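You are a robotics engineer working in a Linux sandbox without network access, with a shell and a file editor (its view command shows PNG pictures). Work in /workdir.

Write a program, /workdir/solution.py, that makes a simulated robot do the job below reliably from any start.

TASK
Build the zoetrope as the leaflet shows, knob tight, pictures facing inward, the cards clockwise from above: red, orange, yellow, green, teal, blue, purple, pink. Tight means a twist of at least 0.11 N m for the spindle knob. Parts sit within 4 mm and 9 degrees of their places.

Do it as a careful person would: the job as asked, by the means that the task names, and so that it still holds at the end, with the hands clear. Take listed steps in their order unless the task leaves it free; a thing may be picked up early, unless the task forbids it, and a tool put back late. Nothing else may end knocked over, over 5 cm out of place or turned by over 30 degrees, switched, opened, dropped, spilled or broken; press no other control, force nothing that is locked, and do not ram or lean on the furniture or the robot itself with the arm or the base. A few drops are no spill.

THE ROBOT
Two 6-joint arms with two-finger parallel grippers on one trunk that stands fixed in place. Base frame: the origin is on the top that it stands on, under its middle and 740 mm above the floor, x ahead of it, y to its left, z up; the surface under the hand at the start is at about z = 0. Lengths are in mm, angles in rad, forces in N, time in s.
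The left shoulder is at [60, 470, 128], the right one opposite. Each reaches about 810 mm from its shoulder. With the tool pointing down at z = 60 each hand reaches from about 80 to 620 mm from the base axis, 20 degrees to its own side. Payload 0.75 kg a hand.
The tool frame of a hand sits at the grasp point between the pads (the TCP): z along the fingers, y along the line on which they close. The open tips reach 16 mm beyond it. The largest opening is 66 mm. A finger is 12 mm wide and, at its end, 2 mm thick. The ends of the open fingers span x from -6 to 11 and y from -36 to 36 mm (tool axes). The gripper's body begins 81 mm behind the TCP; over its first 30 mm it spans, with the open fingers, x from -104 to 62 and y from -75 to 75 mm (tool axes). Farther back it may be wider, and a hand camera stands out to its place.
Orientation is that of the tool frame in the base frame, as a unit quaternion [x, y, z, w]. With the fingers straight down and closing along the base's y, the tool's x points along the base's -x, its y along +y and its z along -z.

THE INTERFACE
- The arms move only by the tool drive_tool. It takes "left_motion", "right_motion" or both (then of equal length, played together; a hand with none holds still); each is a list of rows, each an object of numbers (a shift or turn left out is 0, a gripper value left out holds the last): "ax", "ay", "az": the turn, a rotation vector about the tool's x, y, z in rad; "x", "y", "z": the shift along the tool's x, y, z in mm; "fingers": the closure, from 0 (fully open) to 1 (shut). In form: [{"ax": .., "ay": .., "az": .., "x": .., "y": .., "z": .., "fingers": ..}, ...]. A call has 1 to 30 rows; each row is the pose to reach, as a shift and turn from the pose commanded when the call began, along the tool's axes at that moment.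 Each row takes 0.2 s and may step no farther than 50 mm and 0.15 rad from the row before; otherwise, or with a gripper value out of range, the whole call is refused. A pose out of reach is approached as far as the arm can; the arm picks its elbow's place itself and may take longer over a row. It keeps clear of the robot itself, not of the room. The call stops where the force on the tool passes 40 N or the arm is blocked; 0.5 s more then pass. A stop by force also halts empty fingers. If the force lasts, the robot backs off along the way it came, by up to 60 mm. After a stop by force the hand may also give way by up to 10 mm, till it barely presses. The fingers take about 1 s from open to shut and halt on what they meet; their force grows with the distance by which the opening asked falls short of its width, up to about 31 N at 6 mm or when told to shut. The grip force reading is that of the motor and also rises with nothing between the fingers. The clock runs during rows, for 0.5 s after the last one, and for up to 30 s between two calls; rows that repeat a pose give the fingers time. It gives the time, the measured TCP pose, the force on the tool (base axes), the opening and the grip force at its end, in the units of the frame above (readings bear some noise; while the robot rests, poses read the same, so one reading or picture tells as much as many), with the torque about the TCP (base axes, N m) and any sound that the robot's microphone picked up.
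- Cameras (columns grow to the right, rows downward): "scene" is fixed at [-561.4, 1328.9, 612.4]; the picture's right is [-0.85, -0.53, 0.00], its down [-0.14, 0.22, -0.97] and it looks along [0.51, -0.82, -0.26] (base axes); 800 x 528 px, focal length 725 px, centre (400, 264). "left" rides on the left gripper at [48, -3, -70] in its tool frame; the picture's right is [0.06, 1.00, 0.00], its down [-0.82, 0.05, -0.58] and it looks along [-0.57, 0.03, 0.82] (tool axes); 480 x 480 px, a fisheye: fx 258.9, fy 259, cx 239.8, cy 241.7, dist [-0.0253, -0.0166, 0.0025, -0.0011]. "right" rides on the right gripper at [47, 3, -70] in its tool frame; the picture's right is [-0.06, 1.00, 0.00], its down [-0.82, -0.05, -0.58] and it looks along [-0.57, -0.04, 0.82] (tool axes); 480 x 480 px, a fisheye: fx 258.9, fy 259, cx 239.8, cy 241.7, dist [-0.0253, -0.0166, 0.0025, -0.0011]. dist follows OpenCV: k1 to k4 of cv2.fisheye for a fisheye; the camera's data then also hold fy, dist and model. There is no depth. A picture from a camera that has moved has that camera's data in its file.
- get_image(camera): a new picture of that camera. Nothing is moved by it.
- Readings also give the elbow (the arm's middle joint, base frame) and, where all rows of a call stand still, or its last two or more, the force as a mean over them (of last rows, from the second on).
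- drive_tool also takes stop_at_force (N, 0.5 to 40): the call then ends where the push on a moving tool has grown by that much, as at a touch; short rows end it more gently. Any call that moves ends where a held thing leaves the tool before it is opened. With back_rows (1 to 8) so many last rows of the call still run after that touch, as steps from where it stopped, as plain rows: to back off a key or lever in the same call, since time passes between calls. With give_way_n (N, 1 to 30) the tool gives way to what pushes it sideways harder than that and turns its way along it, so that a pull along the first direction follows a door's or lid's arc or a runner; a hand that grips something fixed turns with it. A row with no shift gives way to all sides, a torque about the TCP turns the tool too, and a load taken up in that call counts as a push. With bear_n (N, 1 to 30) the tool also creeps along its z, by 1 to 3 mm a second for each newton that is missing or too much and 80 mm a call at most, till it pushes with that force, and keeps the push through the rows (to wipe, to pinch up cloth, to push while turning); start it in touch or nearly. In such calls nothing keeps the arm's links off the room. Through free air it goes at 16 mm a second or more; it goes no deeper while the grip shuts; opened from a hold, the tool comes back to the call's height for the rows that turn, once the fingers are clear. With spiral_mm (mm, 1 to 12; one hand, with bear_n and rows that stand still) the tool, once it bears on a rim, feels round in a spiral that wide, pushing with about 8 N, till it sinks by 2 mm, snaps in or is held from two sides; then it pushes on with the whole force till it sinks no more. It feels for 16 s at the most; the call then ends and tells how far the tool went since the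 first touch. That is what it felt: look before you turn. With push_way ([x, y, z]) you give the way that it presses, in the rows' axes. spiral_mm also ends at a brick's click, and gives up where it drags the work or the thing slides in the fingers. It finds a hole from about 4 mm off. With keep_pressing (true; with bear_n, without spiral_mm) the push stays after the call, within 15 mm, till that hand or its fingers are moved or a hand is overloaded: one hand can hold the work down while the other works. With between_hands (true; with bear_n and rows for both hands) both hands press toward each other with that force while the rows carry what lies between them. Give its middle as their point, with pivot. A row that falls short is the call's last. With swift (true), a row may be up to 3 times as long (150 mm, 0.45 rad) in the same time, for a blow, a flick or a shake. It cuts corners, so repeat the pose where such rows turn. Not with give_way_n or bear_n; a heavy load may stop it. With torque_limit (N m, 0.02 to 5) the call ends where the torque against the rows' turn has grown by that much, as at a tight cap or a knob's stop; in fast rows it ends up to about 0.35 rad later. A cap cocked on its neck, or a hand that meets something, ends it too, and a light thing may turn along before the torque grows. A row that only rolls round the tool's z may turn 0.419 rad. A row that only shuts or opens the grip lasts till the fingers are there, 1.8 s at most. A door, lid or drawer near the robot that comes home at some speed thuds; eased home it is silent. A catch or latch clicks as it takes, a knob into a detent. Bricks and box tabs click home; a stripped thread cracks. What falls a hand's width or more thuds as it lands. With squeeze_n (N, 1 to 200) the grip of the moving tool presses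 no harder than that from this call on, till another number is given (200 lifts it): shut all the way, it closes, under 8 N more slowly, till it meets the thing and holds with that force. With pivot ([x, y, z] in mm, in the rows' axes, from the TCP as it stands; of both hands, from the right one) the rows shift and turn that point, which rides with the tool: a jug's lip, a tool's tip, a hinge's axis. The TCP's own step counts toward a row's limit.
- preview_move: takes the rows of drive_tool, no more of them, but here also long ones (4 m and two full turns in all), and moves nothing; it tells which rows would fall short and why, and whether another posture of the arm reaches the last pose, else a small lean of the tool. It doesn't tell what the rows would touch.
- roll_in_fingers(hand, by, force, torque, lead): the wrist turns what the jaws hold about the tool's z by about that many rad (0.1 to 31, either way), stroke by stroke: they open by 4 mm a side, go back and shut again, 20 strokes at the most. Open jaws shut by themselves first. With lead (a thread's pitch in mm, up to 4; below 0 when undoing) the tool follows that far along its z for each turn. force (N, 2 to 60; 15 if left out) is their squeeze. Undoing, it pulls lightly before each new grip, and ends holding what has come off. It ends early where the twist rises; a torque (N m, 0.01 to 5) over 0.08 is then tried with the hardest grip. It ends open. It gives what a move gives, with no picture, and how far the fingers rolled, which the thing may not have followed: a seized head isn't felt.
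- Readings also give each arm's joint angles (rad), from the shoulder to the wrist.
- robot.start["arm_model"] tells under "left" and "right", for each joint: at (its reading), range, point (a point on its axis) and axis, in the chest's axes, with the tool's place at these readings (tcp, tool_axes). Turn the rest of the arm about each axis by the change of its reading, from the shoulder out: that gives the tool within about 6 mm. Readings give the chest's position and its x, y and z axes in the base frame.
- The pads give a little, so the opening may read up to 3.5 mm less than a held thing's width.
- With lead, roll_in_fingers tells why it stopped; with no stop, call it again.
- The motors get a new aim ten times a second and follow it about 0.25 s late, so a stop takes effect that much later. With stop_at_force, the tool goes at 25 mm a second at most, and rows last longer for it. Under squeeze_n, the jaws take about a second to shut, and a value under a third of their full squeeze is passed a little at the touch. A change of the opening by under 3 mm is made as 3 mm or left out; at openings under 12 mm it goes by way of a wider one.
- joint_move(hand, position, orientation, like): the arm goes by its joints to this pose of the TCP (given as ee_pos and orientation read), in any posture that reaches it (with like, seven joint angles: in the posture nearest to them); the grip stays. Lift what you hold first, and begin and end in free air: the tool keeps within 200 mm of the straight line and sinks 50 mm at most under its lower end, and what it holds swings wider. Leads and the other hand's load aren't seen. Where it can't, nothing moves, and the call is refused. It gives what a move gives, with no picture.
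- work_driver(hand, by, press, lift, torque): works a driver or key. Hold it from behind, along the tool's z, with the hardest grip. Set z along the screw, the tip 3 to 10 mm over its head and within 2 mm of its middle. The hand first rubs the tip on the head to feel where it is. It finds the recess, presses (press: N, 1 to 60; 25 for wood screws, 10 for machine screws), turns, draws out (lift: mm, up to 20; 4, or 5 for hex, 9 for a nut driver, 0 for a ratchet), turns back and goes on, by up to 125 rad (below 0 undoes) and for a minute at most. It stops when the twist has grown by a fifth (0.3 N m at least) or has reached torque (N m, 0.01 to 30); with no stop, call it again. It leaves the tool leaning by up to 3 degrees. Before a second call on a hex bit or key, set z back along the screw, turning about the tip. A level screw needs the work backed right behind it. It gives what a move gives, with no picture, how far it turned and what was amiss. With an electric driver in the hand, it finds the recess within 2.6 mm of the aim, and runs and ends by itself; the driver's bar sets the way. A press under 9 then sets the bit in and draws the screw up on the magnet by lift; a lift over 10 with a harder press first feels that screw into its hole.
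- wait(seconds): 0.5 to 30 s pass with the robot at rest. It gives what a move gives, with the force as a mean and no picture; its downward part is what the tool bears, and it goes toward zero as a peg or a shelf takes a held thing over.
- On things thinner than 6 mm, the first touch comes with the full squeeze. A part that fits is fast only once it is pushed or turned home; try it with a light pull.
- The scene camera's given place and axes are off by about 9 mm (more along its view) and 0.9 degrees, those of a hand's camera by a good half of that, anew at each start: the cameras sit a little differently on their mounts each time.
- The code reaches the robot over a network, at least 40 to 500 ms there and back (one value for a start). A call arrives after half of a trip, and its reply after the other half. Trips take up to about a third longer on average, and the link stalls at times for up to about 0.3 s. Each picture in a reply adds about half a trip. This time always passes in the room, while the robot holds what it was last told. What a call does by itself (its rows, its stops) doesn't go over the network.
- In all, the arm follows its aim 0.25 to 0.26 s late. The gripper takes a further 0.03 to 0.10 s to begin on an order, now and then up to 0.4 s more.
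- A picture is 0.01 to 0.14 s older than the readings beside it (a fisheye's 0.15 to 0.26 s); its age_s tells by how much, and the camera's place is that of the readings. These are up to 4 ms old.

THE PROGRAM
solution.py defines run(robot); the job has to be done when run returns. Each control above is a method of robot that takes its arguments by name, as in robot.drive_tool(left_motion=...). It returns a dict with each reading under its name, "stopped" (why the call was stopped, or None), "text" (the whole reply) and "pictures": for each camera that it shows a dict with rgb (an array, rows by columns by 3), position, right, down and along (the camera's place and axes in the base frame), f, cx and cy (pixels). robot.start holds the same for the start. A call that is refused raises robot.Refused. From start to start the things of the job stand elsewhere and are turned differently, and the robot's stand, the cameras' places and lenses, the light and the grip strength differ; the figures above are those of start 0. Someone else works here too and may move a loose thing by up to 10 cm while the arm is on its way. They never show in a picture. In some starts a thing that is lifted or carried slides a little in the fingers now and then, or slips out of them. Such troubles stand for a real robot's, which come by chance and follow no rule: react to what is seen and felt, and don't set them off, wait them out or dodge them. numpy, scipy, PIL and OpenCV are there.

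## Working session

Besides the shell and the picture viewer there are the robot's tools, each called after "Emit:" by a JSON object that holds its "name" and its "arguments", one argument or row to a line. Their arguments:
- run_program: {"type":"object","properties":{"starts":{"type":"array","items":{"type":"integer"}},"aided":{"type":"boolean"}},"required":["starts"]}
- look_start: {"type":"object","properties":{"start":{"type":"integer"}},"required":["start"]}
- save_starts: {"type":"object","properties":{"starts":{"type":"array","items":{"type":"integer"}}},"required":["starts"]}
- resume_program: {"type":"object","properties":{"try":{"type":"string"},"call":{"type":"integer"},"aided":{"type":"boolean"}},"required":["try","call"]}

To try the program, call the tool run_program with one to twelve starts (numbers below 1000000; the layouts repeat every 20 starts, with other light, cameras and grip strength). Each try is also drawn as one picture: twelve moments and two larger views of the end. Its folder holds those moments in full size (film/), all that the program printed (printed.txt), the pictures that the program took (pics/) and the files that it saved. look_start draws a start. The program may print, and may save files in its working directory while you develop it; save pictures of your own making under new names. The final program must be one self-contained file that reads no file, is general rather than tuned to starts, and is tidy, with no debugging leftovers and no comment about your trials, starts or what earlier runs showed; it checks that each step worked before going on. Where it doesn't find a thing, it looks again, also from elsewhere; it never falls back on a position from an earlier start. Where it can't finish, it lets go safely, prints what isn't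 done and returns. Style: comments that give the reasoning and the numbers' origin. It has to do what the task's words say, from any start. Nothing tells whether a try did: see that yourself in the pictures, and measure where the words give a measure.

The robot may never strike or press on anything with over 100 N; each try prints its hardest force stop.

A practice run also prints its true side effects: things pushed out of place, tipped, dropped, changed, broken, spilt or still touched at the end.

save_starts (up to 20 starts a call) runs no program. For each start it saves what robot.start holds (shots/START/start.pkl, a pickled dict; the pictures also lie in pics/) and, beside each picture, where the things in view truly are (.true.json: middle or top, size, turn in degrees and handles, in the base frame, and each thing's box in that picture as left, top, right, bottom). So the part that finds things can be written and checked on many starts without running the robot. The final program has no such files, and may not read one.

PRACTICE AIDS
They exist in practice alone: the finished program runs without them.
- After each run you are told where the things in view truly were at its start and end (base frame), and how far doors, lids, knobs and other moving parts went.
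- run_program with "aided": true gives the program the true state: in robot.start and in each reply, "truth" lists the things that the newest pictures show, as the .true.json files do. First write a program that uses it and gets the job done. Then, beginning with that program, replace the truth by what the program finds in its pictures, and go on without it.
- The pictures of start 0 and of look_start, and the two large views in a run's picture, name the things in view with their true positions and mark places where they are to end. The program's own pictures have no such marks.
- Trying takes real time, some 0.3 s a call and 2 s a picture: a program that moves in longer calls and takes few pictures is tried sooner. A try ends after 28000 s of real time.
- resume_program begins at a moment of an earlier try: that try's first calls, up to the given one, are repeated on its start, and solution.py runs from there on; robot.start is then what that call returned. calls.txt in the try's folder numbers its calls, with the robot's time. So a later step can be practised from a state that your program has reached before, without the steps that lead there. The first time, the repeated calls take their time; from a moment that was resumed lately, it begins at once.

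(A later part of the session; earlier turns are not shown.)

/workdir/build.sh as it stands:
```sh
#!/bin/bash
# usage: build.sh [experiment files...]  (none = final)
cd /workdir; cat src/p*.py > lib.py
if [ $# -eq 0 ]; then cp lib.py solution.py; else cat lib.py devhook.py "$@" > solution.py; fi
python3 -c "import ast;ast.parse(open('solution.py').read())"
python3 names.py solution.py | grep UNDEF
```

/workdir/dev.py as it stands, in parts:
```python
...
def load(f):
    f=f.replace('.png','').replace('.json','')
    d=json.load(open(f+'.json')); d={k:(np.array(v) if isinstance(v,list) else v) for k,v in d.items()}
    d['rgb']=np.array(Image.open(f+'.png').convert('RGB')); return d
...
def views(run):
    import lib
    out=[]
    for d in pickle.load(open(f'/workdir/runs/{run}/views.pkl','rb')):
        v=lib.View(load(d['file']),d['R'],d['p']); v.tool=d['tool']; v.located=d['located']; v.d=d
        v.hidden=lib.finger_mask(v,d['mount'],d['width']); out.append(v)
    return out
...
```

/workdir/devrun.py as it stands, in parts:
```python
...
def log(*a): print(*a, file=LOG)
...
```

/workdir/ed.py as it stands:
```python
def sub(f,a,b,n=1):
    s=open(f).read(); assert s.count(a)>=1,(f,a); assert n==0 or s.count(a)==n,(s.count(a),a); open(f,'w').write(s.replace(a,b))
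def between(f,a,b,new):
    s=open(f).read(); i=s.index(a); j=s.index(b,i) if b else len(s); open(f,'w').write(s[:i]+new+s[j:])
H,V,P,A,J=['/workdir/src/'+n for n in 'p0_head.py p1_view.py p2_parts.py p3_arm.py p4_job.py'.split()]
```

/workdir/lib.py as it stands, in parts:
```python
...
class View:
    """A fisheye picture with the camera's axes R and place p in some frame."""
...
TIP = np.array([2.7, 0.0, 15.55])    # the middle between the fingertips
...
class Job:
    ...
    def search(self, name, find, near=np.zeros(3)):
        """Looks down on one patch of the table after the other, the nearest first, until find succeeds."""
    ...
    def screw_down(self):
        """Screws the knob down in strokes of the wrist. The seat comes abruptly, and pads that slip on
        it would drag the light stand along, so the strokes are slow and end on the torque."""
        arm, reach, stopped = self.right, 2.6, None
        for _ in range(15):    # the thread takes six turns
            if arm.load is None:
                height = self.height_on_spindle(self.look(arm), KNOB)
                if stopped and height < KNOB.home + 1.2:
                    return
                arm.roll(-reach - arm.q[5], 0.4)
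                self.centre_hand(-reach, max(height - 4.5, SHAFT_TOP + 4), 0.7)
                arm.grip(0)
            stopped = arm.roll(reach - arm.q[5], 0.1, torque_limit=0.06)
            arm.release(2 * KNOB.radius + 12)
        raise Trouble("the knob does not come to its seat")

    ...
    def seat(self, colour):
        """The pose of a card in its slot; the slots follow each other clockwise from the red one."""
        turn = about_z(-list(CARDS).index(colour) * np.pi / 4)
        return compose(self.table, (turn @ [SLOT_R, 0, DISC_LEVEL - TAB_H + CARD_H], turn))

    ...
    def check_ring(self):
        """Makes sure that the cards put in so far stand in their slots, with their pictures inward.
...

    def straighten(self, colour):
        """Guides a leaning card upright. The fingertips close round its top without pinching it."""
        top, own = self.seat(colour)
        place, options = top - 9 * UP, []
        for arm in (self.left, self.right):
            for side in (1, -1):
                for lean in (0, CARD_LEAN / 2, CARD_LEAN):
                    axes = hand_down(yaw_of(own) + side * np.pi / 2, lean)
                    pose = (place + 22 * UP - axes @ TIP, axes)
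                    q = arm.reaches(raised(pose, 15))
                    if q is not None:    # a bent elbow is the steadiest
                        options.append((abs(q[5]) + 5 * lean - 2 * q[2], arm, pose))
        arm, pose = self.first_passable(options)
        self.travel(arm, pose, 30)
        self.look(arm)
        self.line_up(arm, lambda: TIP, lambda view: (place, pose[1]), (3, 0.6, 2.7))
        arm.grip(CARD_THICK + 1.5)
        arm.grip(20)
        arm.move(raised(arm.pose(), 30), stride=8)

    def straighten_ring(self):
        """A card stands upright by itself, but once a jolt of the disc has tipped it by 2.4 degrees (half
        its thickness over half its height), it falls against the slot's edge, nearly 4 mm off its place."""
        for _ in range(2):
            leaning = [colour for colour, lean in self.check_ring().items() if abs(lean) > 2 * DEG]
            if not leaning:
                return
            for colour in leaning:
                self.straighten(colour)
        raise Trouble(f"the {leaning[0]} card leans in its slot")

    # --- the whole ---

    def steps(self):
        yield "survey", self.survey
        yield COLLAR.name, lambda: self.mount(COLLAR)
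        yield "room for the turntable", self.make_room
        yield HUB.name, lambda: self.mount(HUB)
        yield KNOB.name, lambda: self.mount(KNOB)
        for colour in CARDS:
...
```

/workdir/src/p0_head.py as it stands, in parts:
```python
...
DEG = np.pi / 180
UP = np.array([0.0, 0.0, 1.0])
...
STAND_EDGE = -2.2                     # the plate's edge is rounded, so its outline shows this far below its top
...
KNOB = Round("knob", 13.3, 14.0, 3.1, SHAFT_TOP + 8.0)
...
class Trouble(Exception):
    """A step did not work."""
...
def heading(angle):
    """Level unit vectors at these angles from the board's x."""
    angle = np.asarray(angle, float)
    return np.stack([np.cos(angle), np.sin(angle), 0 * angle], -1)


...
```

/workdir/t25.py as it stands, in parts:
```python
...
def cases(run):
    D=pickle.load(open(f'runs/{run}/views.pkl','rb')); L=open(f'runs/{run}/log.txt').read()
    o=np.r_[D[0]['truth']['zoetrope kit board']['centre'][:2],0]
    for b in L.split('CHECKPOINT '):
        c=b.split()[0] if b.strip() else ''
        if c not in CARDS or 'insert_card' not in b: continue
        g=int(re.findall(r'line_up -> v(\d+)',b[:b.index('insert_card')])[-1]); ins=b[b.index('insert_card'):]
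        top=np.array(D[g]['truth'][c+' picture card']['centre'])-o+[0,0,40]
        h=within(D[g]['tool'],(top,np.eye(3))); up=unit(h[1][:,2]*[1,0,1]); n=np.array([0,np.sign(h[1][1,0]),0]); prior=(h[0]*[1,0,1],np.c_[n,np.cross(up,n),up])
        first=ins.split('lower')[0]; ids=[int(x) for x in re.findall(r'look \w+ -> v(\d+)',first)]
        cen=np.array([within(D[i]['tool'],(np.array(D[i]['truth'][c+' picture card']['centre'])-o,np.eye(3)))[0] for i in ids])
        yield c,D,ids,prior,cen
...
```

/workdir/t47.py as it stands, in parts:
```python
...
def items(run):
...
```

```bash
cd /workdir; sed -n '/^mount knob/,/screw_down/p' runs/040_start516/log.txt | sed -n '/put_on_spindle/,$p' | grep -v "passes" | cut -c1-170 | head -60; for r in runs/040_*; do grep "height_on_spindle.*knob" $r/log.txt | tail -1 | cut -c1-80; done
```

```text
  put_on_spindle right [call 122 t 182]
    move right ([  9.9   1.2 130.2] R[ 0.1  0.1 59.9])  err [1.3 0.2 0. ]
    move right ([  9.9   1.2 116.2] R[ 0.1  0.1 59.9]) 5 err [0.9 0.7 1.8]
    line_up right   (0.550 0.550 5) [call 124 t 190]
      look right -> v31  [  8.5   1.2 117.2][-0.3 -0.3 60.1]  w25.6 T:[  8.   1. 107.] y36 t0
      check_load right v31 -> None [ 0.3 -0.  10.5] lean 0.2 at [  8.4   0.9 106.8] T:[  8.   1. 107.] y36 t0
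      see_stand v31 -> 0.838 [9.56, 0.47] [ 0.  -0.   8.7] 56.0 T:[10.  1. 56.] y9 t0
      move right ([  9.7   0.7 104.5] R[ 0.1  0.1 59.9]) 3 err [1.5 0.  0.2]
      look right -> v32  [ 11.6   0.4 105. ][ 0.3  0.1 59.7]  w25.6 T:[11.  0. 95.] y36 t1
      check_load right v32 -> None [ 0.1 -0.1 10.8] lean 0.2 at [11.7  0.3 94.2] T:[11.  0. 95.] y36 t1
      see_stand v32 -> 0.873 [9.64, 0.48] [0.2 0.1 8.7] 56.0 T:[10.  1. 56.] y9 t0
      look right -> v33  [  9.4   1.7 105.2][-0.3  0.5 60. ]  w25.6 T:[ 9.  2. 95.] y36 t0
      check_load right v33 -> None [-0.  -0.1 10.9] lean 0.2 at [ 9.5  1.8 94.2] T:[ 9.  2. 95.] y36 t0
      see_stand v33 -> 0.900 [9.62, 0.45] [ 0.1 -0.   8.7] 56.0 T:[10.  1. 56.] y9 t0
      look right -> v34  [  9.4   1.7 105.1][-0.3  0.5 60. ]  w25.6 T:[ 9.  1. 95.] y36 t0
      check_load right v34 -> None [-0.1 -0.1 10.9] lean 0.2 at [ 9.5  1.7 94.2] T:[ 9.  1. 95.] y36 t0
      see_stand v34 -> 0.908 [9.66, 0.42] [ 0.2 -0.1  8.7] 56.0 T:[10.  1. 56.] y9 t0
      look right -> v35  [  9.4   1.7 105.3][-0.3  0.5 60. ]  w25.6 T:[ 9.  1. 95.] y36 t0
      check_load right v35 -> None [-0.1 -0.1 10.9] lean 0.2 at [ 9.5  1.8 94.3] T:[ 9.  1. 95.] y36 t0
      see_stand v35 -> 0.908 [9.63, 0.46] [ 0.2 -0.   8.7] 56.0 T:[10.  1. 56.] y9 t0
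      look right -> v36  [  9.5   1.8 105.4][-0.3  0.5 60. ]  w25.6 T:[ 9.  2. 95.] y36 t0
      check_load right v36 -> None [-0.  -0.1 10.9] lean 0.2 at [ 9.6  1.8 94.5] T:[ 9.  2. 95.] y36 t0
      see_stand v36 -> 0.900 [9.65, 0.46] [0.2 0.  8.7] 56.0 T:[10.  1. 56.] y9 t0
      look right -> v37  [ 10.1   1.3 105.4][-0.1  0.4 60.1]  w25.6 T:[10.  1. 95.] y36 t0
      check_load right v37 -> None [-0.  -0.1 10.9] lean 0.2 at [10.2  1.3 94.6] T:[10.  1. 95.] y36 t0
      see_stand v37 -> 0.911 [9.61, 0.5] [0.1 0.1 8.7] 56.0 T:[10.  1. 56.] y9 t0
      look right -> v38  [ 10.1   1.3 105.5][-0.1  0.4 60.1]  w25.6 T:[10.  1. 95.] y37 t0
      check_load right v38 -> None [-0.1 -0.1 11. ] lean 0.2 at [10.2  1.4 94.5] T:[10.  1. 95.] y37 t0
      see_stand v38 -> 0.894 [9.56, 0.49] [0.1 0.  8.7] 56.0 T:[10.  1. 56.] y9 t0
      look right -> v39  [  9.7   1.4 105.6][-0.2  0.5 60.1]  w25.6 T:[ 9.  1. 95.] y37 t0
      check_load right v39 -> None [-0.  -0.1 10.9] lean 0.2 at [ 9.8  1.5 94.7] T:[ 9.  1. 95.] y37 t0
      see_stand v39 -> 0.861 [9.62, 0.49] [0.1 0.1 8.7] 56.0 T:[10.  1. 56.] y9 t0
    line_up -> v39 
      move right ([ 9.7  1.5 94. ] R[-0.2  0.5 60.1]) 3.0 err [0.2 1.2 4.2]
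    lower right v39 [-0.  -0.1 17.9] 76.000 -> None 
    look right -> v40  [10.4  2.2 98.5][-0.  1. 60.]  w25.6 T:[10.  2. 88.] y38 t5
    check_load right v40 -> None [-0.1 -0.  11. ] lean 4.8 at [10.5  2.5 87.5] T:[10.  2. 88.] y38 t5
  put_on_spindle TROUBLE the knob has missed the spindle
mount TROUBLE the knob has missed the spindle
recover  [call 153 t 212]
  move right ([ 10.5   2.  128. ] R[-0.1  0.9 60. ]) 6 err [-0.7  0.  -1.1]
mount knob [call 154 t 215]
  put_on_spindle right [call 154 t 215]
    move right ([  9.1  -0.4 130.9] R[ 2.4  4.2 59.9])  err [ 1.5 -0.9  0.2]
    move right ([  9.1  -0.4 116.9] R[ 2.4  4.2 59.9]) 5 err [ 0.6 -0.5  1.3]
    line_up right   (0.550 0.550 5) [call 156 t 217]
      look right -> v41  [  9.4  -0.8 117.8][ 2.5  4.3 59.9]  w25.6 T:[  9.  -1. 108.] y37 t1
      check_load right v41 -> None [-0.2 -0.1 11.1] lean 4.8 at [ 10.    0.2 106.8] T:[  9.  -1. 108.] y37 t1
      see_stand v41 -> 0.740 [9.72, 0.72] [0.1 0.1 8.7] 56.0 T:[10.  1. 56.] y9 t0
      move right ([  9.1  -0.2 105. ] R[ 2.4  4.2 59.9]) 3 err [ 0.7 -0.9 -0.5]
      look right -> v42  [  9.4  -1.  104.5][ 2.5  4.3 59.7]  w25.6 T:[10. -1. 94.] y37 t1
      check_load right v42 -> None [-0.  -0.  10.8] lean 4.8 at [ 9.9 -0.2 93.8] T:[10. -1. 94.] y37 t1
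      see_stand v42 -> 0.856 [9.69, 0.73] [0.1 0.1 8.7] 56.0 T:[10.  1. 56.] y9 t0
      look right -> v43  [  9.    0.4 104.9][ 2.4  4.7 60.1]  w25.6 T:[ 9.  1. 95.] y37 t1
      check_load right v43 -> None [-0.1 -0.  11. ] lean 4.8 at [ 9.6  1.4 93.9] T:[ 9.  1. 95.] y37 t1
      see_stand v43 -> 0.831 [9.66, 0.68] [ 0.  -0.   8.7] 56.0 T:[10.  1. 56.] y9 t0
      look right -> v44  [  9.2   0.2 104.9][ 2.4  4.6 59.8]  w25.6 T:[ 9.  1. 95.] y37 t1
      check_load right v44 -> None [-0.2 -0.1 11.1] lean 4.8 at [ 9.8  1.2 93.8] T:[ 9.  1. 95.] y37 t1
      see_stand v44 -> 0.843 [9.69, 0.65] [ 0.1 -0.   8.7] 56.0 T:[10.  1. 56.] y9 t0
    line_up -> v44 
    height_on_spindle v80 knob -> 80.186 T:[10.  0. 79.] y-139 t0
    height_on_spindle v76 knob -> 78.778 T:[10.  0. 79.] y-155 t0
    height_on_spindle v70 knob -> 79.386 T:[10.  0. 79.] y48 t0
    height_on_spindle v61 knob -> 78.944 T:[10.  0. 79.] y-89 t0
    height_on_spindle v56 knob -> 79.503 T:[10.  0. 79.] y49 t0
    height_on_spindle v70 knob -> 79.693 T:[10.  0. 79.] y119 t0
    height_on_spindle v64 knob -> 79.659 T:[10.  0. 79.] y-141 t0
    height_on_spindle v64 knob -> 79.357 T:[10.  0. 79.] y12 t0
    height_on_spindle v66 knob -> 79.408 T:[10.  0. 79.] y-153 t0
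    height_on_spindle v66 knob -> 79.974 T:[10.  0. 79.] y92 t0
    height_on_spindle v56 knob -> 79.802 T:[10.  0. 79.] y-61 t0
```

```bash
cd /workdir; cat > e.py <<'E'
from ed import *
sub(J,'height < KNOB.home + 1.2:','height < KNOB.home + 1.8:    # the height shows to a millimetre')
sub(J,'''    def straighten(self, colour):
        """Guides a leaning card upright. The fingertips close round its top without pinching it."""
        top, own = self.seat(colour)
        place, options = top - 9 * UP, []
''','''    def straighten(self, colour, way):
        """Guides a leaning card upright, outward for way 1 and inward for -1. The fingertips close round its top
        without pinching it, and are set off by the slack that this leaves."""
        top, own = self.seat(colour)
        place, options = top - 9 * UP + way * own[:, 0], []
''')
between(J,'''            leaning = [colour for colour, lean''','''    # --- the whole ---''','''            leaning = {colour: lean for colour, lean in self.check_ring().items() if abs(lean) > 2 * DEG}
            if not leaning:
                return
            for colour, lean in leaning.items():
                self.straighten(colour, -np.sign(lean))
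        raise Trouble(f"the {colour} card leans in its slot")

''')
E
python3 e.py; echo "RESUME='/workdir/runs/040_start553/ck_straightening.pkl'" > x.py; ./build.sh devrun.py x.py; grep -h "CHECKPOINT straigh" runs/040_*/log.txt
```

```text
CHECKPOINT straightening call 850 t 1135.6
CHECKPOINT straightening call 813 t 1281.2
CHECKPOINT straightening call 724 t 1161.4
CHECKPOINT straightening call 817 t 1140.6
CHECKPOINT straightening call 739 t 1071.0
CHECKPOINT straightening call 795 t 1481.1
CHECKPOINT straightening call 731 t 1082.0
CHECKPOINT straightening call 706 t 1157.5
CHECKPOINT straightening call 781 t 1117.4
CHECKPOINT straightening call 889 t 1367.4
CHECKPOINT straightening call 714 t 1046.6
```

Emit:
{"name": "resume_program", "arguments": {
  "try": "040_start553",
  "call": 889,
  "aided": true
}}

```text
start 553: the program ran to its end; ended at 1475 s after 69 calls; force stops 0; side effects: none; picture: runs/041_start553/film.png
truly, at the start (base frame, mm): bearing collar middle [129.0, -139.0, 8.0], turned 149.0 degrees; slotted turntable middle [286.0, 173.0, 22.0], turned 139.0 degrees; red picture card middle [433.0, 161.0, 49.0], turned -90.0 degrees; orange picture card middle [348.0, -199.0, 49.0], turned -90.0 degrees; yellow picture card middle [433.0, -184.0, 49.0], turned -90.0 degrees; green picture card middle [433.0, 91.0, 49.0], turned -90.0 degrees; teal picture card middle [348.0, -284.0, 49.0], turned -90.0 degrees; blue picture card middle [433.0, -324.0, 49.0], turned -90.0 degrees; purple picture card middle [433.0, 231.0, 49.0], turned -90.0 degrees; pink picture card middle [433.0, -254.0, 49.0], turned -90.0 degrees; spindle knob middle [282.0, -26.0, 14.0], turned 12.0 degrees; spindle stand middle [358.0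, -49.0, 45.0], turned -90.0 degrees; zoetrope kit board middle [348.0, -49.0, 13.0], turned -90.0 degrees; zoetrope leaflet middle [638.0, 54.0, 133.0], turned -94.0 degrees
truly, at the end (base frame, mm): slotted turntable middle [357.0, -49.0, 56.0], turned 2.0 degrees; red picture card middle [360.0, -111.0, 81.0], turned -178.0 degrees; orange picture card middle [316.0, -94.0, 81.0], turned 137.0 degrees; yellow picture card middle [296.0, -51.0, 81.0], turned 92.0 degrees; green picture card middle [312.0, -7.0, 81.0], turned 47.0 degrees; teal picture card middle [355.0, 13.0, 81.0], turned 3.0 degrees; blue picture card middle [400.0, -4.0, 81.0], turned -42.0 degrees; purple picture card middle [419.0, -47.0, 81.0], turned -88.0 degrees; pink picture card middle [403.0, -91.0, 81.0], turned -133.0 degrees; spindle knob middle [358.0, -49.0, 79.0], turned 83.0 degrees; spindle stand middle [358.0, -49.0, 45.0], turned -90.0 degrees; zoetrope kit board middle [348.0, -49.0, 13.0], turned -90.0 degrees
The zoetrope is built.
```

```bash
cd /workdir; grep "ring \|straighten\|grip 4" runs/041_start553/log.txt | cut -c1-120; echo "RESUME='/workdir/runs/040_start112/ck_straightening.pkl'" > x.py; ./build.sh devrun.py x.py
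```

```text
CHECKPOINT straightening call 889 t 1367.4
straighten_ring  [call 889 t 1367]
  see_ring -0.873 [call 889 t 1367]
  see_ring -> v0 
  ring red -5.8 T:[ 12. -59.  81.] y-178 t5
  ring orange -5.5 T:[-30. -43.  81.] y137 t5
  ring green -5.0 T:[-34.  41.  81.] y47 t4
  straighten red 1.000 [call 892 t 1370]
    grip 4.500 -> 4.000 
  straighten orange 1.000 [call 904 t 1389]
    grip 4.500 -> 4.000 
  straighten green 1.000 [call 919 t 1409]
    grip 4.500 -> 4.000 
  see_ring -0.873 [call 939 t 1434]
  see_ring -> v13 
  ring green -4.8 T:[-34.  41.  81.] y47 t4
  straighten green 1.000 [call 942 t 1440]
    grip 4.500 -> 4.000 
straighten_ring TROUBLE the green card leans in its slot
straighten_ring  [call 954 t 1461]
  see_ring -0.873 [call 954 t 1461]
  see_ring -> v17 
END ['survey', 'collar', 'room for the turntable', 'turntable', 'knob', 'red card', 'orange card', 'yellow card', 'green
```

Emit:
{"name": "resume_program", "arguments": {
  "try": "040_start112",
  "call": 850,
  "aided": true
}}

```text
start 112: the program ran to its end; ended at 1226 s after 65 calls; force stops 0; side effects: none; picture: runs/042_start112/film.png
truly, at the start (base frame, mm): bearing collar middle [137.0, -70.0, 8.0], turned 68.0 degrees; slotted turntable middle [320.0, 271.0, 22.0], turned -171.0 degrees; red picture card middle [433.0, 161.0, 49.0], turned -90.0 degrees; orange picture card middle [348.0, -199.0, 49.0], turned -90.0 degrees; yellow picture card middle [433.0, -184.0, 49.0], turned -90.0 degrees; green picture card middle [433.0, 91.0, 49.0], turned -90.0 degrees; teal picture card middle [348.0, -284.0, 49.0], turned -90.0 degrees; blue picture card middle [433.0, -324.0, 49.0], turned -90.0 degrees; purple picture card middle [433.0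, 231.0, 49.0], turned -90.0 degrees; pink picture card middle [433.0, -254.0, 49.0], turned -90.0 degrees; spindle knob middle [280.0, -53.0, 14.0], turned 98.0 degrees; spindle stand middle [358.0, -49.0, 45.0], turned -90.0 degrees; zoetrope kit board middle [348.0, -49.0, 13.0], turned -90.0 degrees; zoetrope leaflet middle [639.0, -21.0, 133.0], turned -98.0 degrees
truly, at the end (base frame, mm): bearing collar middle [358.0, -48.0, 33.0], turned 72.0 degrees; slotted turntable middle [358.0, -48.0, 56.0], turned 45.0 degrees; red picture card middle [358.0, -110.0, 81.0], turned -180.0 degrees; orange picture card middle [315.0, -93.0, 81.0], turned 135.0 degrees; yellow picture card middle [296.0, -49.0, 81.0], turned 90.0 degrees; green picture card middle [313.0, -5.0, 81.0], turned 45.0 degrees; teal picture card middle [357.0, 14.0, 81.0], turned 1.0 degrees; blue picture card middle [401.0, -4.0, 81.0], turned -44.0 degrees; purple picture card middle [420.0, -48.0, 81.0], turned -89.0 degrees; pink picture card middle [402.0, -92.0, 81.0], turned -135.0 degrees; spindle knob middle [358.0, -49.0, 79.0], turned -146.0 degrees; spindle stand middle [358.0, -49.0, 45.0], turned -90.0 degrees; zoetrope kit board middle [348.0, -49.0, 13.0], turned -90.0 degrees
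The zoetrope is built.
```

```bash
cd /workdir; grep "ring \|straighten\|grip 4" runs/042_start112/log.txt | cut -c1-120
```

```text
CHECKPOINT straightening call 850 t 1135.6
straighten_ring  [call 850 t 1136]
  see_ring -0.873 [call 850 t 1136]
  see_ring -> v0 
  ring red -5.6 T:[ 10. -58.  81.] y-179 t5
  ring orange -5.6 T:[-31. -42.  81.] y136 t5
  ring green -5.7 T:[-32.  42.  81.] y46 t5
  straighten red 1.000 [call 853 t 1137]
    grip 4.500 -> 5.100 
  straighten orange 1.000 [call 868 t 1155]
    grip 4.500 -> 4.200 
  straighten green 1.000 [call 880 t 1170]
    grip 4.500 -> 4.800 
  see_ring -0.873 [call 892 t 1185]
  see_ring -> v11 
  ring green -4.0 T:[-33.  42.  81.] y46 t3
  straighten green 1.000 [call 895 t 1191]
    grip 4.500 -> 3.500 
straighten_ring TROUBLE the green card leans in its slot
straighten_ring  [call 911 t 1213]
  see_ring -0.873 [call 911 t 1213]
  see_ring -> v16 
END ['survey', 'collar', 'room for the turntable', 'turntable', 'knob', 'red card', 'orange card', 'yellow card', 'green
```

```bash
cd /workdir; cat > t59.py <<'E'
from t25 import *
np.set_printoptions(precision=1,suppress=True,linewidth=200)
for run in ['041_start553','042_start112','040_start553','040_start112','040_start510','040_start543','040_start544','040_start549','040_start555']:
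    D=pickle.load(open(f'runs/{run}/views.pkl','rb')); L=open(f'runs/{run}/log.txt').read(); L=L[L.index('CHECKPOINT straigh'):]
    for b in L.split('\n  straighten ')[1:]:
        c=b.split()[0]; i=int(re.search(r'line_up -> v(\d+)',b)[1]); d=D[i]; T=d['truth']; o=np.r_[T['zoetrope kit board']['centre'][:2],0]
        tt=np.array(T['slotted turntable']['centre'])-o; u=heading((T[c+' picture card']['yaw']+90)*DEG); tip=d['tool'][0]+d['tool'][1]@TIP
        nx=D[i+1]['truth'][c+' picture card'] if i+1<len(D) else None
        print(run,c,d['hand'],'tip radial %.1f along %.1f z %.1f'%((tip-tt)@u-62.05,(tip-tt)@np.cross(UP,u),tip[2]),'w',re.search(r'grip 4.500 -> (\S+)',b)[1],'before t',T[c+' picture card']['tilt'],'after t',nx and nx['tilt'])
E
python3 t59.py
```

```text
041_start553 red right tip radial 1.2 along 1.0 z 111.3 w 4.000 before t 5 after t 0
041_start553 orange right tip radial 0.6 along 1.4 z 111.5 w 4.000 before t 5 after t 0
041_start553 green right tip radial -0.4 along -1.9 z 114.4 w 4.000 before t 4 after t 4
041_start553 green right tip radial -0.2 along 0.1 z 111.3 w 4.000 before t 4 after t 0
042_start112 red right tip radial 1.5 along -0.6 z 109.5 w 5.100 before t 5 after t 0
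042_start112 orange right tip radial 1.1 along -0.8 z 111.5 w 4.200 before t 5 after t 0
042_start112 green right tip radial 0.2 along -1.4 z 111.8 w 4.800 before t 5 after t 3
042_start112 green right tip radial 0.6 along -0.8 z 112.0 w 3.500 before t 3 after t 0
040_start553 red right tip radial -0.2 along 1.2 z 111.8 w 4.000 before t 5 after t 0
040_start553 orange right tip radial -0.8 along 1.5 z 110.7 w 4.000 before t 5 after t 4
040_start553 green right tip radial -1.0 along -2.5 z 114.4 w 4.000 before t 4 after t 0
040_start553 orange right tip radial -0.9 along 1.4 z 111.7 w 4.000 before t 4 after t 4
040_start553 orange right tip radial -0.9 along 1.2 z 113.4 w 4.000 before t 4 after t 4
040_start553 orange right tip radial -1.0 along 1.0 z 112.1 w 4.000 before t 4 after t 0
040_start112 red right tip radial 1.1 along -1.2 z 110.7 w 5.100 before t 5 after t 3
040_start112 orange right tip radial -0.2 along -0.1 z 111.7 w 4.200 before t 5 after t 0
040_start112 green right tip radial -0.8 along -1.3 z 114.0 w 4.800 before t 5 after t 2
040_start112 red right tip radial 1.3 along -0.6 z 112.0 w 3.500 before t 3 after t 0
040_start112 green right tip radial -1.5 along 1.0 z 112.7 w 5.100 before t 0 after t 0
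040_start510 green right tip radial -1.3 along -0.7 z 111.6 w 5.200 before t 4 after t 2
040_start510 green right tip radial -1.3 along -2.3 z 111.4 w 3.600 before t 2 after t 0
040_start543 red right tip radial 1.6 along -1.2 z 109.7 w 3.900 before t 5 after t 0
040_start544 green right tip radial -1.2 along 1.0 z 114.1 w 4.100 before t 5 after t 0
040_start549 yellow right tip radial -1.2 along 1.9 z 110.4 w 4.000 before t 5 after t 0
040_start549 purple right tip radial 0.6 along -0.8 z 113.6 w 4.000 before t 5 after t 0
040_start555 red right tip radial 0.2 along -0.5 z 109.6 w 4.000 before t 5 after t 0
```

```bash
cd /workdir; cat > e.py <<'E'
from ed import *
sub(J,'without pinching it, and are set off by the slack that this leaves.','without pinching it, and are set off by twice the slack that this leaves.')
sub(J,'top - 9 * UP + way * own[:, 0]','top - 9 * UP + 1.5 * way * own[:, 0]')
E
python3 e.py; ./build.sh devrun.py
```

```text
(no output)
```

Emit:
{"name": "run_program", "arguments": {
  "starts": [552,601,602,605,606,607,611,614,617,619,620,638],
  "aided": true
}}

```text
start 552: the program ran to its end; ended at 1130 s after 777 calls; force stops 0; side effects: none; picture: runs/043_start552/film.png
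truly, at the start (base frame, mm): bearing collar middle [137.0, -70.0, 8.0], turned 68.0 degrees; slotted turntable middle [320.0, 271.0, 22.0], turned -171.0 degrees; red picture card middle [433.0, 161.0, 49.0], turned -90.0 degrees; orange picture card middle [348.0, -199.0, 49.0], turned -90.0 degrees; yellow picture card middle [433.0, -184.0, 49.0], turned -90.0 degrees; green picture card middle [433.0, 91.0, 49.0], turned -90.0 degrees; teal picture card middle [348.0, -284.0, 49.0], turned -90.0 degrees; blue picture card middle [433.0, -324.0, 49.0], turned -90.0 degrees; purple picture card middle [433.0, 231.0, 49.0], turned -90.0 degrees; pink picture card middle [433.0, -254.0, 49.0], turned -90.0 degrees; spindle knob middle [280.0, -53.0, 14.0], turned 98.0 degrees; spindle stand middle [358.0, -49.0, 45.0], turned -90.0 degrees; zoetrope kit board middle [348.0, -49.0, 13.0], turned -90.0 degrees; zoetrope leaflet middle [639.0, -21.0, 133.0], turned -98.0 degrees
truly, at the end (base frame, mm): slotted turntable middle [358.0, -48.0, 56.0], turned 44.0 degrees; red picture card middle [357.0, -110.0, 81.0], turned 179.0 degrees; orange picture card middle [313.0, -91.0, 81.0], turned 134.0 degrees; yellow picture card middle [296.0, -47.0, 81.0], turned 89.0 degrees; green picture card middle [315.0, -4.0, 81.0], turned 44.0 degrees; teal picture card middle [359.0, 14.0, 81.0], turned -1.0 degrees; blue picture card middle [402.0, -5.0, 81.0], turned -46.0 degrees; purple picture card middle [420.0, -49.0, 81.0], turned -91.0 degrees; pink picture card middle [401.0, -93.0, 81.0], turned -136.0 degrees; spindle knob middle [358.0, -49.0, 79.0], turned 179.0 degrees; spindle stand middle [358.0, -49.0, 45.0], turned -90.0 degrees; zoetrope kit board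 middle [348.0, -49.0, 13.0], turned -90.0 degrees
The zoetrope is built.

start 601: the program ran to its end; ended at 1186 s after 835 calls; force stops 0; side effects: none; picture: runs/043_start601/film.png
truly, at the start (base frame, mm): bearing collar middle [135.0, -113.0, 8.0], turned 36.0 degrees; slotted turntable middle [264.0, 150.0, 22.0], turned -115.0 degrees; red picture card middle [433.0, 161.0, 49.0], turned -90.0 degrees; orange picture card middle [348.0, -199.0, 49.0], turned -90.0 degrees; yellow picture card middle [433.0, -184.0, 49.0], turned -90.0 degrees; green picture card middle [433.0, 91.0, 49.0], turned -90.0 degrees; teal picture card middle [348.0, -284.0, 49.0], turned -90.0 degrees; blue picture card middle [433.0, -324.0, 49.0], turned -90.0 degrees; purple picture card middle [433.0, 231.0, 49.0], turned -90.0 degrees; pink picture card middle [433.0, -254.0, 49.0], turned -90.0 degrees; spindle knob middle [275.0, -103.0, 14.0], turned 178.0 degrees; spindle stand middle [358.0, -49.0, 45.0], turned -90.0 degrees; zoetrope kit board middle [348.0, -49.0, 13.0], turned -90.0 degrees; zoetrope leaflet middle [653.0, -136.0, 133.0], turned -94.0 degrees
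truly, at the end (base frame, mm): slotted turntable middle [358.0, -49.0, 56.0], turned 90.0 degrees; red picture card middle [357.0, -111.0, 81.0], turned -179.0 degrees; orange picture card middle [314.0, -92.0, 81.0], turned 135.0 degrees; yellow picture card middle [296.0, -49.0, 81.0], turned 90.0 degrees; green picture card middle [314.0, -5.0, 81.0], turned 45.0 degrees; teal picture card middle [358.0, 13.0, 81.0], turned 0.0 degrees; blue picture card middle [402.0, -5.0, 81.0], turned -45.0 degrees; purple picture card middle [419.0, -49.0, 81.0], turned -89.0 degrees; pink picture card middle [401.0, -93.0, 81.0], turned -135.0 degrees; spindle knob middle [358.0, -49.0, 79.0], turned -150.0 degrees; spindle stand middle [358.0, -49.0, 45.0], turned -90.0 degrees; zoetrope kit board middle [348.0, -49.0, 13.0], turned -90.0 degrees
The zoetrope is built.

start 602: the program ran to its end; ended at 1268 s after 861 calls; force stops 0; side effects: none; picture: runs/043_start602/film.png
truly, at the start (base frame, mm): bearing collar middle [209.0, -67.0, 15.0], turned -21.0 degrees; slotted turntable middle [250.0, 272.0, 22.0], turned 2.0 degrees; red picture card middle [383.0, 161.0, 49.0], turned -90.0 degrees; orange picture card middle [298.0, -199.0, 49.0], turned -90.0 degrees; yellow picture card middle [383.0, -184.0, 49.0], turned -90.0 degrees; green picture card middle [383.0, 91.0, 49.0], turned -90.0 degrees; teal picture card middle [298.0, -284.0, 49.0], turned -90.0 degrees; blue picture card middle [383.0, -324.0, 49.0], turned -90.0 degrees; purple picture card middle [383.0, 231.0, 49.0], turned -90.0 degrees; pink picture card middle [383.0, -254.0, 49.0], turned -90.0 degrees; spindle knob middle [173.0, -219.0, 14.0], turned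 -122.0 degrees; spindle stand middle [308.0, -49.0, 45.0], turned -90.0 degrees; zoetrope kit board middle [298.0, -49.0, 13.0], turned -90.0 degrees; zoetrope leaflet middle [603.0, 17.0, 133.0], turned -85.0 degrees
truly, at the end (base frame, mm): slotted turntable middle [308.0, -49.0, 56.0], turned -134.0 degrees; red picture card middle [309.0, -111.0, 81.0], turned -179.0 degrees; orange picture card middle [264.0, -93.0, 81.0], turned 136.0 degrees; yellow picture card middle [246.0, -50.0, 81.0], turned 91.0 degrees; green picture card middle [263.0, -6.0, 81.0], turned 46.0 degrees; teal picture card middle [307.0, 13.0, 81.0], turned 1.0 degrees; blue picture card middle [351.0, -4.0, 81.0], turned -44.0 degrees; purple picture card middle [370.0, -48.0, 81.0], turned -89.0 degrees; pink picture card middle [352.0, -92.0, 81.0], turned -135.0 degrees; spindle knob middle [308.0, -49.0, 79.0], turned -115.0 degrees; spindle stand middle [308.0, -49.0, 45.0], turned -90.0 degrees; zoetrope kit board middle [298.0, -49.0, 13.0], turned -90.0 degrees
The zoetrope is built.

start 605: the program ran to its end; ended at 1201 s after 764 calls; force stops 0; side effects: none; picture: runs/043_start605/film.png
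truly, at the start (base frame, mm): bearing collar middle [162.0, -183.0, 8.0], turned -127.0 degrees; slotted turntable middle [261.0, 179.0, 22.0], turned 140.0 degrees; red picture card middle [433.0, 161.0, 49.0], turned -90.0 degrees; orange picture card middle [348.0, -199.0, 49.0], turned -90.0 degrees; yellow picture card middle [433.0, -184.0, 49.0], turned -90.0 degrees; green picture card middle [433.0, 91.0, 49.0], turned -90.0 degrees; teal picture card middle [348.0, -284.0, 49.0], turned -90.0 degrees; blue picture card middle [433.0, -324.0, 49.0], turned -90.0 degrees; purple picture card middle [433.0, 231.0, 49.0], turned -90.0 degrees; pink picture card middle [433.0, -254.0, 49.0], turned -90.0 degrees; spindle knob middle [273.0, -118.0, 14.0], turned 104.0 degrees; spindle stand middle [358.0, -49.0, 45.0], turned -90.0 degrees; zoetrope kit board middle [348.0, -49.0, 13.0], turned -90.0 degrees; zoetrope leaflet middle [608.0, 8.0, 133.0], turned -88.0 degrees
truly, at the end (base frame, mm): slotted turntable middle [357.0, -49.0, 56.0], turned 0.0 degrees; red picture card middle [358.0, -111.0, 81.0], turned -180.0 degrees; orange picture card middle [314.0, -93.0, 81.0], turned 134.0 degrees; yellow picture card middle [296.0, -49.0, 81.0], turned 90.0 degrees; green picture card middle [314.0, -5.0, 81.0], turned 45.0 degrees; teal picture card middle [357.0, 13.0, 81.0], turned 0.0 degrees; blue picture card middle [401.0, -5.0, 81.0], turned -46.0 degrees; purple picture card middle [419.0, -49.0, 81.0], turned -90.0 degrees; pink picture card middle [401.0, -93.0, 81.0], turned -136.0 degrees; spindle knob middle [358.0, -49.0, 79.0], turned 107.0 degrees; spindle stand middle [358.0, -49.0, 45.0], turned -90.0 degrees; zoetrope kit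 board middle [348.0, -49.0, 13.0], turned -90.0 degrees
The zoetrope is built.

start 606: the program ran to its end; ended at 1399 s after 880 calls; force stops 0; side effects: none; picture: runs/043_start606/film.png
truly, at the start (base frame, mm): bearing collar middle [222.0, -131.0, 15.0], turned 47.0 degrees; slotted turntable middle [252.0, 188.0, 22.0], turned 121.0 degrees; red picture card middle [433.0, 161.0, 49.0], turned -90.0 degrees; orange picture card middle [348.0, -199.0, 49.0], turned -90.0 degrees; yellow picture card middle [433.0, -184.0, 49.0], turned -90.0 degrees; green picture card middle [433.0, 91.0, 49.0], turned -90.0 degrees; teal picture card middle [348.0, -284.0, 49.0], turned -90.0 degrees; blue picture card middle [433.0, -324.0, 49.0], turned -90.0 degrees; purple picture card middle [433.0, 231.0, 49.0], turned -90.0 degrees; pink picture card middle [433.0, -254.0, 49.0], turned -90.0 degrees; spindle knob middle [212.0, 7.0, 11.0], turned 74.0 degrees; spindle stand middle [358.0, -49.0, 45.0], turned -90.0 degrees; zoetrope kit board middle [348.0, -49.0, 13.0], turned -90.0 degrees; zoetrope leaflet middle [633.0, 58.0, 133.0], turned -89.0 degrees
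truly, at the end (base frame, mm): slotted turntable middle [358.0, -48.0, 56.0], turned 1.0 degrees; red picture card middle [359.0, -110.0, 81.0], turned -179.0 degrees; orange picture card middle [315.0, -93.0, 81.0], turned 136.0 degrees; yellow picture card middle [296.0, -49.0, 81.0], turned 91.0 degrees; green picture card middle [313.0, -5.0, 81.0], turned 47.0 degrees; teal picture card middle [356.0, 14.0, 81.0], turned 2.0 degrees; blue picture card middle [400.0, -3.0, 81.0], turned -43.0 degrees; purple picture card middle [420.0, -46.0, 81.0], turned -89.0 degrees; pink picture card middle [402.0, -91.0, 81.0], turned -134.0 degrees; spindle knob middle [358.0, -48.0, 79.0], turned -106.0 degrees; spindle stand middle [358.0, -48.0, 45.0], turned -90.0 degrees; zoetrope kit board middle [348.0, -49.0, 13.0], turned -90.0 degrees
The zoetrope is built.

start 607: the program ran to its end; ended at 1258 s after 773 calls; force stops 0; side effects: none; picture: runs/043_start607/film.png
truly, at the start (base frame, mm): bearing collar middle [144.0, -52.0, 8.0], turned -139.0 degrees; slotted turntable middle [245.0, 132.0, 22.0], turned 103.0 degrees; red picture card middle [433.0, 161.0, 49.0], turned -90.0 degrees; orange picture card middle [348.0, -199.0, 49.0], turned -90.0 degrees; yellow picture card middle [433.0, -184.0, 49.0], turned -90.0 degrees; green picture card middle [433.0, 91.0, 49.0], turned -90.0 degrees; teal picture card middle [348.0, -284.0, 49.0], turned -90.0 degrees; blue picture card middle [433.0, -324.0, 49.0], turned -90.0 degrees; purple picture card middle [433.0, 231.0, 49.0], turned -90.0 degrees; pink picture card middle [433.0, -254.0, 49.0], turned -90.0 degrees; spindle knob middle [271.0, -193.0, 14.0],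 turned 1.0 degrees; spindle stand middle [358.0, -49.0, 45.0], turned -90.0 degrees; zoetrope kit board middle [348.0, -49.0, 13.0], turned -90.0 degrees; zoetrope leaflet middle [636.0, -33.0, 133.0], turned -93.0 degrees
truly, at the end (base frame, mm): slotted turntable middle [358.0, -49.0, 56.0], turned -44.0 degrees; red picture card middle [359.0, -111.0, 81.0], turned -179.0 degrees; orange picture card middle [315.0, -93.0, 81.0], turned 136.0 degrees; yellow picture card middle [296.0, -50.0, 81.0], turned 91.0 degrees; green picture card middle [314.0, -6.0, 81.0], turned 46.0 degrees; teal picture card middle [357.0, 13.0, 81.0], turned 0.0 degrees; blue picture card middle [401.0, -5.0, 81.0], turned -44.0 degrees; purple picture card middle [420.0, -48.0, 81.0], turned -89.0 degrees; pink picture card middle [403.0, -92.0, 81.0], turned -135.0 degrees; spindle knob middle [358.0, -49.0, 79.0], turned 19.0 degrees; spindle stand middle [358.0, -49.0, 45.0], turned -90.0 degrees; zoetrope kit board middle [348.0, -49.0, 13.0], turned -90.0 degrees
The zoetrope is built.

start 611: the program ran to its end; ended at 1402 s after 761 calls; force stops 0; side effects: none; picture: runs/043_start611/film.png
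truly, at the start (base frame, mm): bearing collar middle [225.0, -174.0, 15.0], turned 48.0 degrees; slotted turntable middle [309.0, 198.0, 22.0], turned -5.0 degrees; red picture card middle [433.0, 161.0, 49.0], turned -90.0 degrees; orange picture card middle [348.0, -199.0, 49.0], turned -90.0 degrees; yellow picture card middle [433.0, -184.0, 49.0], turned -90.0 degrees; green picture card middle [433.0, 91.0, 49.0], turned -90.0 degrees; teal picture card middle [348.0, -284.0, 49.0], turned -90.0 degrees; blue picture card middle [433.0, -324.0, 49.0], turned -90.0 degrees; purple picture card middle [433.0, 231.0, 49.0], turned -90.0 degrees; pink picture card middle [433.0, -254.0, 49.0], turned -90.0 degrees; spindle knob middle [311.0, -176.0, 14.0], turned -86.0 degrees; spindle stand middle [358.0, -49.0, 45.0], turned -90.0 degrees; zoetrope kit board middle [348.0, -49.0, 13.0], turned -90.0 degrees; zoetrope leaflet middle [634.0, -22.0, 133.0], turned -92.0 degrees
truly, at the end (base frame, mm): slotted turntable middle [357.0, -49.0, 56.0], turned -180.0 degrees; red picture card middle [358.0, -111.0, 81.0], turned -180.0 degrees; orange picture card middle [314.0, -93.0, 81.0], turned 135.0 degrees; yellow picture card middle [296.0, -50.0, 81.0], turned 90.0 degrees; green picture card middle [313.0, -5.0, 81.0], turned 46.0 degrees; teal picture card middle [357.0, 13.0, 81.0], turned 1.0 degrees; blue picture card middle [401.0, -5.0, 81.0], turned -45.0 degrees; purple picture card middle [419.0, -49.0, 81.0], turned -90.0 degrees; pink picture card middle [401.0, -93.0, 81.0], turned -135.0 degrees; spindle knob middle [358.0, -49.0, 79.0], turned -12.0 degrees; spindle stand middle [358.0, -49.0, 45.0], turned -91.0 degrees; zoetrope kit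 board middle [348.0, -49.0, 13.0], turned -90.0 degrees
The zoetrope is built.

start 614: the program ran to its end; ended at 1114 s after 774 calls; force stops 0; side effects: none; picture: runs/043_start614/film.png
truly, at the start (base frame, mm): bearing collar middle [209.0, -167.0, 12.0], turned 130.0 degrees; slotted turntable middle [275.0, 151.0, 22.0], turned 142.0 degrees; red picture card middle [433.0, 161.0, 49.0], turned -90.0 degrees; orange picture card middle [348.0, -199.0, 49.0], turned -90.0 degrees; yellow picture card middle [433.0, -184.0, 49.0], turned -90.0 degrees; green picture card middle [433.0, 91.0, 49.0], turned -90.0 degrees; teal picture card middle [348.0, -284.0, 49.0], turned -90.0 degrees; blue picture card middle [433.0, -324.0, 49.0], turned -90.0 degrees; purple picture card middle [433.0, 231.0, 49.0], turned -90.0 degrees; pink picture card middle [433.0, -254.0, 49.0], turned -90.0 degrees; spindle knob middle [297.0, -241.0, 14.0], turned -81.0 degrees; spindle stand middle [358.0, -49.0, 45.0], turned -90.0 degrees; zoetrope kit board middle [348.0, -49.0, 13.0], turned -90.0 degrees; zoetrope leaflet middle [612.0, -140.0, 133.0], turned -86.0 degrees
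truly, at the end (base frame, mm): slotted turntable middle [358.0, -48.0, 56.0], turned -2.0 degrees; red picture card middle [356.0, -110.0, 81.0], turned 178.0 degrees; orange picture card middle [313.0, -91.0, 81.0], turned 133.0 degrees; yellow picture card middle [296.0, -47.0, 81.0], turned 88.0 degrees; green picture card middle [316.0, -4.0, 81.0], turned 43.0 degrees; teal picture card middle [360.0, 14.0, 81.0], turned -1.0 degrees; blue picture card middle [403.0, -6.0, 81.0], turned -47.0 degrees; purple picture card middle [420.0, -50.0, 81.0], turned -92.0 degrees; pink picture card middle [401.0, -93.0, 81.0], turned -136.0 degrees; spindle knob middle [359.0, -48.0, 79.0], turned -18.0 degrees; spindle stand middle [359.0, -48.0, 45.0], turned -90.0 degrees; zoetrope kit board middle [348.0, -49.0, 13.0], turned -90.0 degrees; zoetrope leaflet middle [612.0, -140.0, 133.0], turned -86.0 degrees
The zoetrope is built.

start 617: the program ran to its end; ended at 1111 s after 776 calls; force stops 0; side effects: none; picture: runs/043_start617/film.png
truly, at the start (base frame, mm): bearing collar middle [153.0, -94.0, 8.0], turned -25.0 degrees; slotted turntable middle [244.0, 163.0, 22.0], turned 160.0 degrees; red picture card middle [433.0, 161.0, 49.0], turned -90.0 degrees; orange picture card middle [348.0, -199.0, 49.0], turned -90.0 degrees; yellow picture card middle [433.0, -184.0, 49.0], turned -90.0 degrees; green picture card middle [433.0, 91.0, 49.0], turned -90.0 degrees; teal picture card middle [348.0, -284.0, 49.0], turned -90.0 degrees; blue picture card middle [433.0, -324.0, 49.0], turned -90.0 degrees; purple picture card middle [433.0, 231.0, 49.0], turned -90.0 degrees; pink picture card middle [433.0, -254.0, 49.0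], turned -90.0 degrees; spindle knob middle [236.0, 25.0, 14.0], turned 163.0 degrees; spindle stand middle [358.0, -49.0, 45.0], turned -90.0 degrees; zoetrope kit board middle [348.0, -49.0, 13.0], turned -90.0 degrees; zoetrope leaflet middle [636.0, -169.0, 133.0], turned -85.0 degrees
truly, at the end (base frame, mm): slotted turntable middle [358.0, -48.0, 56.0], turned 45.0 degrees; red picture card middle [358.0, -111.0, 81.0], turned 180.0 degrees; orange picture card middle [314.0, -92.0, 81.0], turned 135.0 degrees; yellow picture card middle [296.0, -48.0, 81.0], turned 90.0 degrees; green picture card middle [315.0, -4.0, 81.0], turned 44.0 degrees; teal picture card middle [359.0, 14.0, 81.0], turned 0.0 degrees; blue picture card middle [402.0, -5.0, 81.0], turned -45.0 degrees; purple picture card middle [420.0, -49.0, 81.0], turned -91.0 degrees; pink picture card middle [402.0, -92.0, 81.0], turned -135.0 degrees; spindle knob middle [358.0, -49.0, 79.0], turned 151.0 degrees; spindle stand middle [358.0, -49.0, 45.0], turned -90.0 degrees; zoetrope kit board middle [348.0, -49.0, 13.0], turned -90.0 degrees; zoetrope leaflet middle [636.0, -169.0, 133.0], turned -85.0 degrees
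The zoetrope is built.

start 619: the program ran to its end; ended at 1406 s after 838 calls; force stops 0; side effects: none; picture: runs/043_start619/film.png
truly, at the start (base frame, mm): bearing collar middle [168.0, -106.0, 8.0], turned 169.0 degrees; slotted turntable middle [327.0, 136.0, 22.0], turned -108.0 degrees; red picture card middle [433.0, 161.0, 49.0], turned -90.0 degrees; orange picture card middle [348.0, -199.0, 49.0], turned -90.0 degrees; yellow picture card middle [433.0, -184.0, 49.0], turned -90.0 degrees; green picture card middle [433.0, 91.0, 49.0], turned -90.0 degrees; teal picture card middle [348.0, -284.0, 49.0], turned -90.0 degrees; blue picture card middle [433.0, -324.0, 49.0], turned -90.0 degrees; purple picture card middle [433.0, 231.0, 49.0], turned -90.0 degrees; pink picture card middle [433.0, -254.0, 49.0], turned -90.0 degrees; spindle knob middle [477.0, -140.0, 14.0], turned 11.0 degrees; spindle stand middle [358.0, -49.0, 45.0], turned -90.0 degrees; zoetrope kit board middle [348.0, -49.0, 13.0], turned -90.0 degrees; zoetrope leaflet middle [644.0, -136.0, 133.0], turned -100.0 degrees
truly, at the end (base frame, mm): slotted turntable middle [358.0, -48.0, 56.0], turned 93.0 degrees; red picture card middle [361.0, -110.0, 81.0], turned -177.0 degrees; orange picture card middle [316.0, -94.0, 81.0], turned 138.0 degrees; yellow picture card middle [296.0, -51.0, 81.0], turned 93.0 degrees; green picture card middle [312.0, -7.0, 81.0], turned 48.0 degrees; teal picture card middle [355.0, 14.0, 81.0], turned 3.0 degrees; blue picture card middle [400.0, -2.0, 81.0], turned -42.0 degrees; purple picture card middle [420.0, -45.0, 81.0], turned -88.0 degrees; pink picture card middle [404.0, -90.0, 81.0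], turned -133.0 degrees; spindle knob middle [358.0, -48.0, 79.0], turned -105.0 degrees; spindle stand middle [358.0, -48.0, 45.0], turned -90.0 degrees; zoetrope kit board middle [348.0, -49.0, 13.0], turned -90.0 degrees; zoetrope leaflet middle [644.0, -136.0, 133.0], turned -100.0 degrees
The zoetrope is built.

start 620: the program ran to its end; ended at 1304 s after 790 calls; force stops 0; side effects: none; picture: runs/043_start620/film.png
truly, at the start (base frame, mm): bearing collar middle [252.0, -110.0, 15.0], turned 69.0 degrees; slotted turntable middle [285.0, 259.0, 22.0], turned 104.0 degrees; red picture card middle [433.0, 161.0, 49.0], turned -90.0 degrees; orange picture card middle [348.0, -199.0, 49.0], turned -90.0 degrees; yellow picture card middle [433.0, -184.0, 49.0], turned -90.0 degrees; green picture card middle [433.0, 91.0, 49.0], turned -90.0 degrees; teal picture card middle [348.0, -284.0, 49.0], turned -90.0 degrees; blue picture card middle [433.0, -324.0, 49.0], turned -90.0 degrees; purple picture card middle [433.0, 231.0, 49.0], turned -90.0 degrees; pink picture card middle [433.0, -254.0, 49.0], turned -90.0 degrees; spindle knob middle [470.0, -397.0, 10.0], turned 97.0 degrees; spindle stand middle [358.0, -49.0, 45.0], turned -90.0 degrees; zoetrope kit board middle [348.0, -49.0, 13.0], turned -90.0 degrees; zoetrope leaflet middle [627.0, -104.0, 133.0], turned -84.0 degrees
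truly, at the end (base frame, mm): slotted turntable middle [358.0, -49.0, 56.0], turned -44.0 degrees; red picture card middle [359.0, -111.0, 81.0], turned -179.0 degrees; orange picture card middle [315.0, -93.0, 81.0], turned 136.0 degrees; yellow picture card middle [296.0, -50.0, 81.0], turned 91.0 degrees; green picture card middle [313.0, -6.0, 81.0], turned 46.0 degrees; teal picture card middle [356.0, 13.0, 81.0], turned 1.0 degrees; blue picture card middle [400.0, -4.0, 81.0], turned -44.0 degrees; purple picture card middle [420.0, -47.0, 81.0], turned -90.0 degrees; pink picture card middle [402.0, -92.0, 81.0], turned -135.0 degrees; spindle knob middle [358.0, -49.0, 79.0], turned 77.0 degrees; spindle stand middle [358.0, -49.0, 45.0], turned -90.0 degrees; zoetrope kit board middle [348.0, -49.0, 13.0], turned -90.0 degrees
The zoetrope is built.

start 638: the program ran to its end; ended at 1249 s after 869 calls; force stops 0; side effects: none; picture: runs/043_start638/film.png
truly, at the start (base frame, mm): bearing collar middle [110.0, -82.0, 8.0], turned 85.0 degrees; slotted turntable middle [230.0, 240.0, 22.0], turned 72.0 degrees; red picture card middle [383.0, 161.0, 49.0], turned -90.0 degrees; orange picture card middle [298.0, -199.0, 49.0], turned -90.0 degrees; yellow picture card middle [383.0, -184.0, 49.0], turned -90.0 degrees; green picture card middle [383.0, 91.0, 49.0], turned -90.0 degrees; teal picture card middle [298.0, -284.0, 49.0], turned -90.0 degrees; blue picture card middle [383.0, -324.0, 49.0], turned -90.0 degrees; purple picture card middle [383.0, 231.0, 49.0], turned -90.0 degrees; pink picture card middle [383.0, -254.0, 49.0], turned -90.0 degrees; spindle knob middle [218.0, 54.0, 14.0], turned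 -87.0 degrees; spindle stand middle [308.0, -49.0, 45.0], turned -90.0 degrees; zoetrope leaflet middle [565.0, 61.0, 133.0], turned -87.0 degrees; zoetrope kit board middle [298.0, -49.0, 13.0], turned -90.0 degrees
truly, at the end (base frame, mm): slotted turntable middle [307.0, -49.0, 56.0], turned -90.0 degrees; red picture card middle [307.0, -111.0, 81.0], turned 180.0 degrees; orange picture card middle [263.0, -92.0, 81.0], turned 135.0 degrees; yellow picture card middle [246.0, -49.0, 81.0], turned 90.0 degrees; green picture card middle [264.0, -5.0, 81.0], turned 45.0 degrees; teal picture card middle [308.0, 13.0, 81.0], turned 0.0 degrees; blue picture card middle [351.0, -6.0, 81.0], turned -46.0 degrees; purple picture card middle [369.0, -49.0, 81.0], turned -90.0 degrees; pink picture card middle [351.0, -93.0, 81.0], turned -135.0 degrees; spindle knob middle [308.0, -49.0, 79.0], turned -96.0 degrees; spindle stand middle [308.0, -49.0, 45.0], turned -90.0 degrees; zoetrope kit board middle [298.0, -49.0, 13.0], turned -90.0 degrees; zoetrope leaflet middle [565.0, 61.0, 133.0], turned -87.0 degrees
The zoetrope is built.
```

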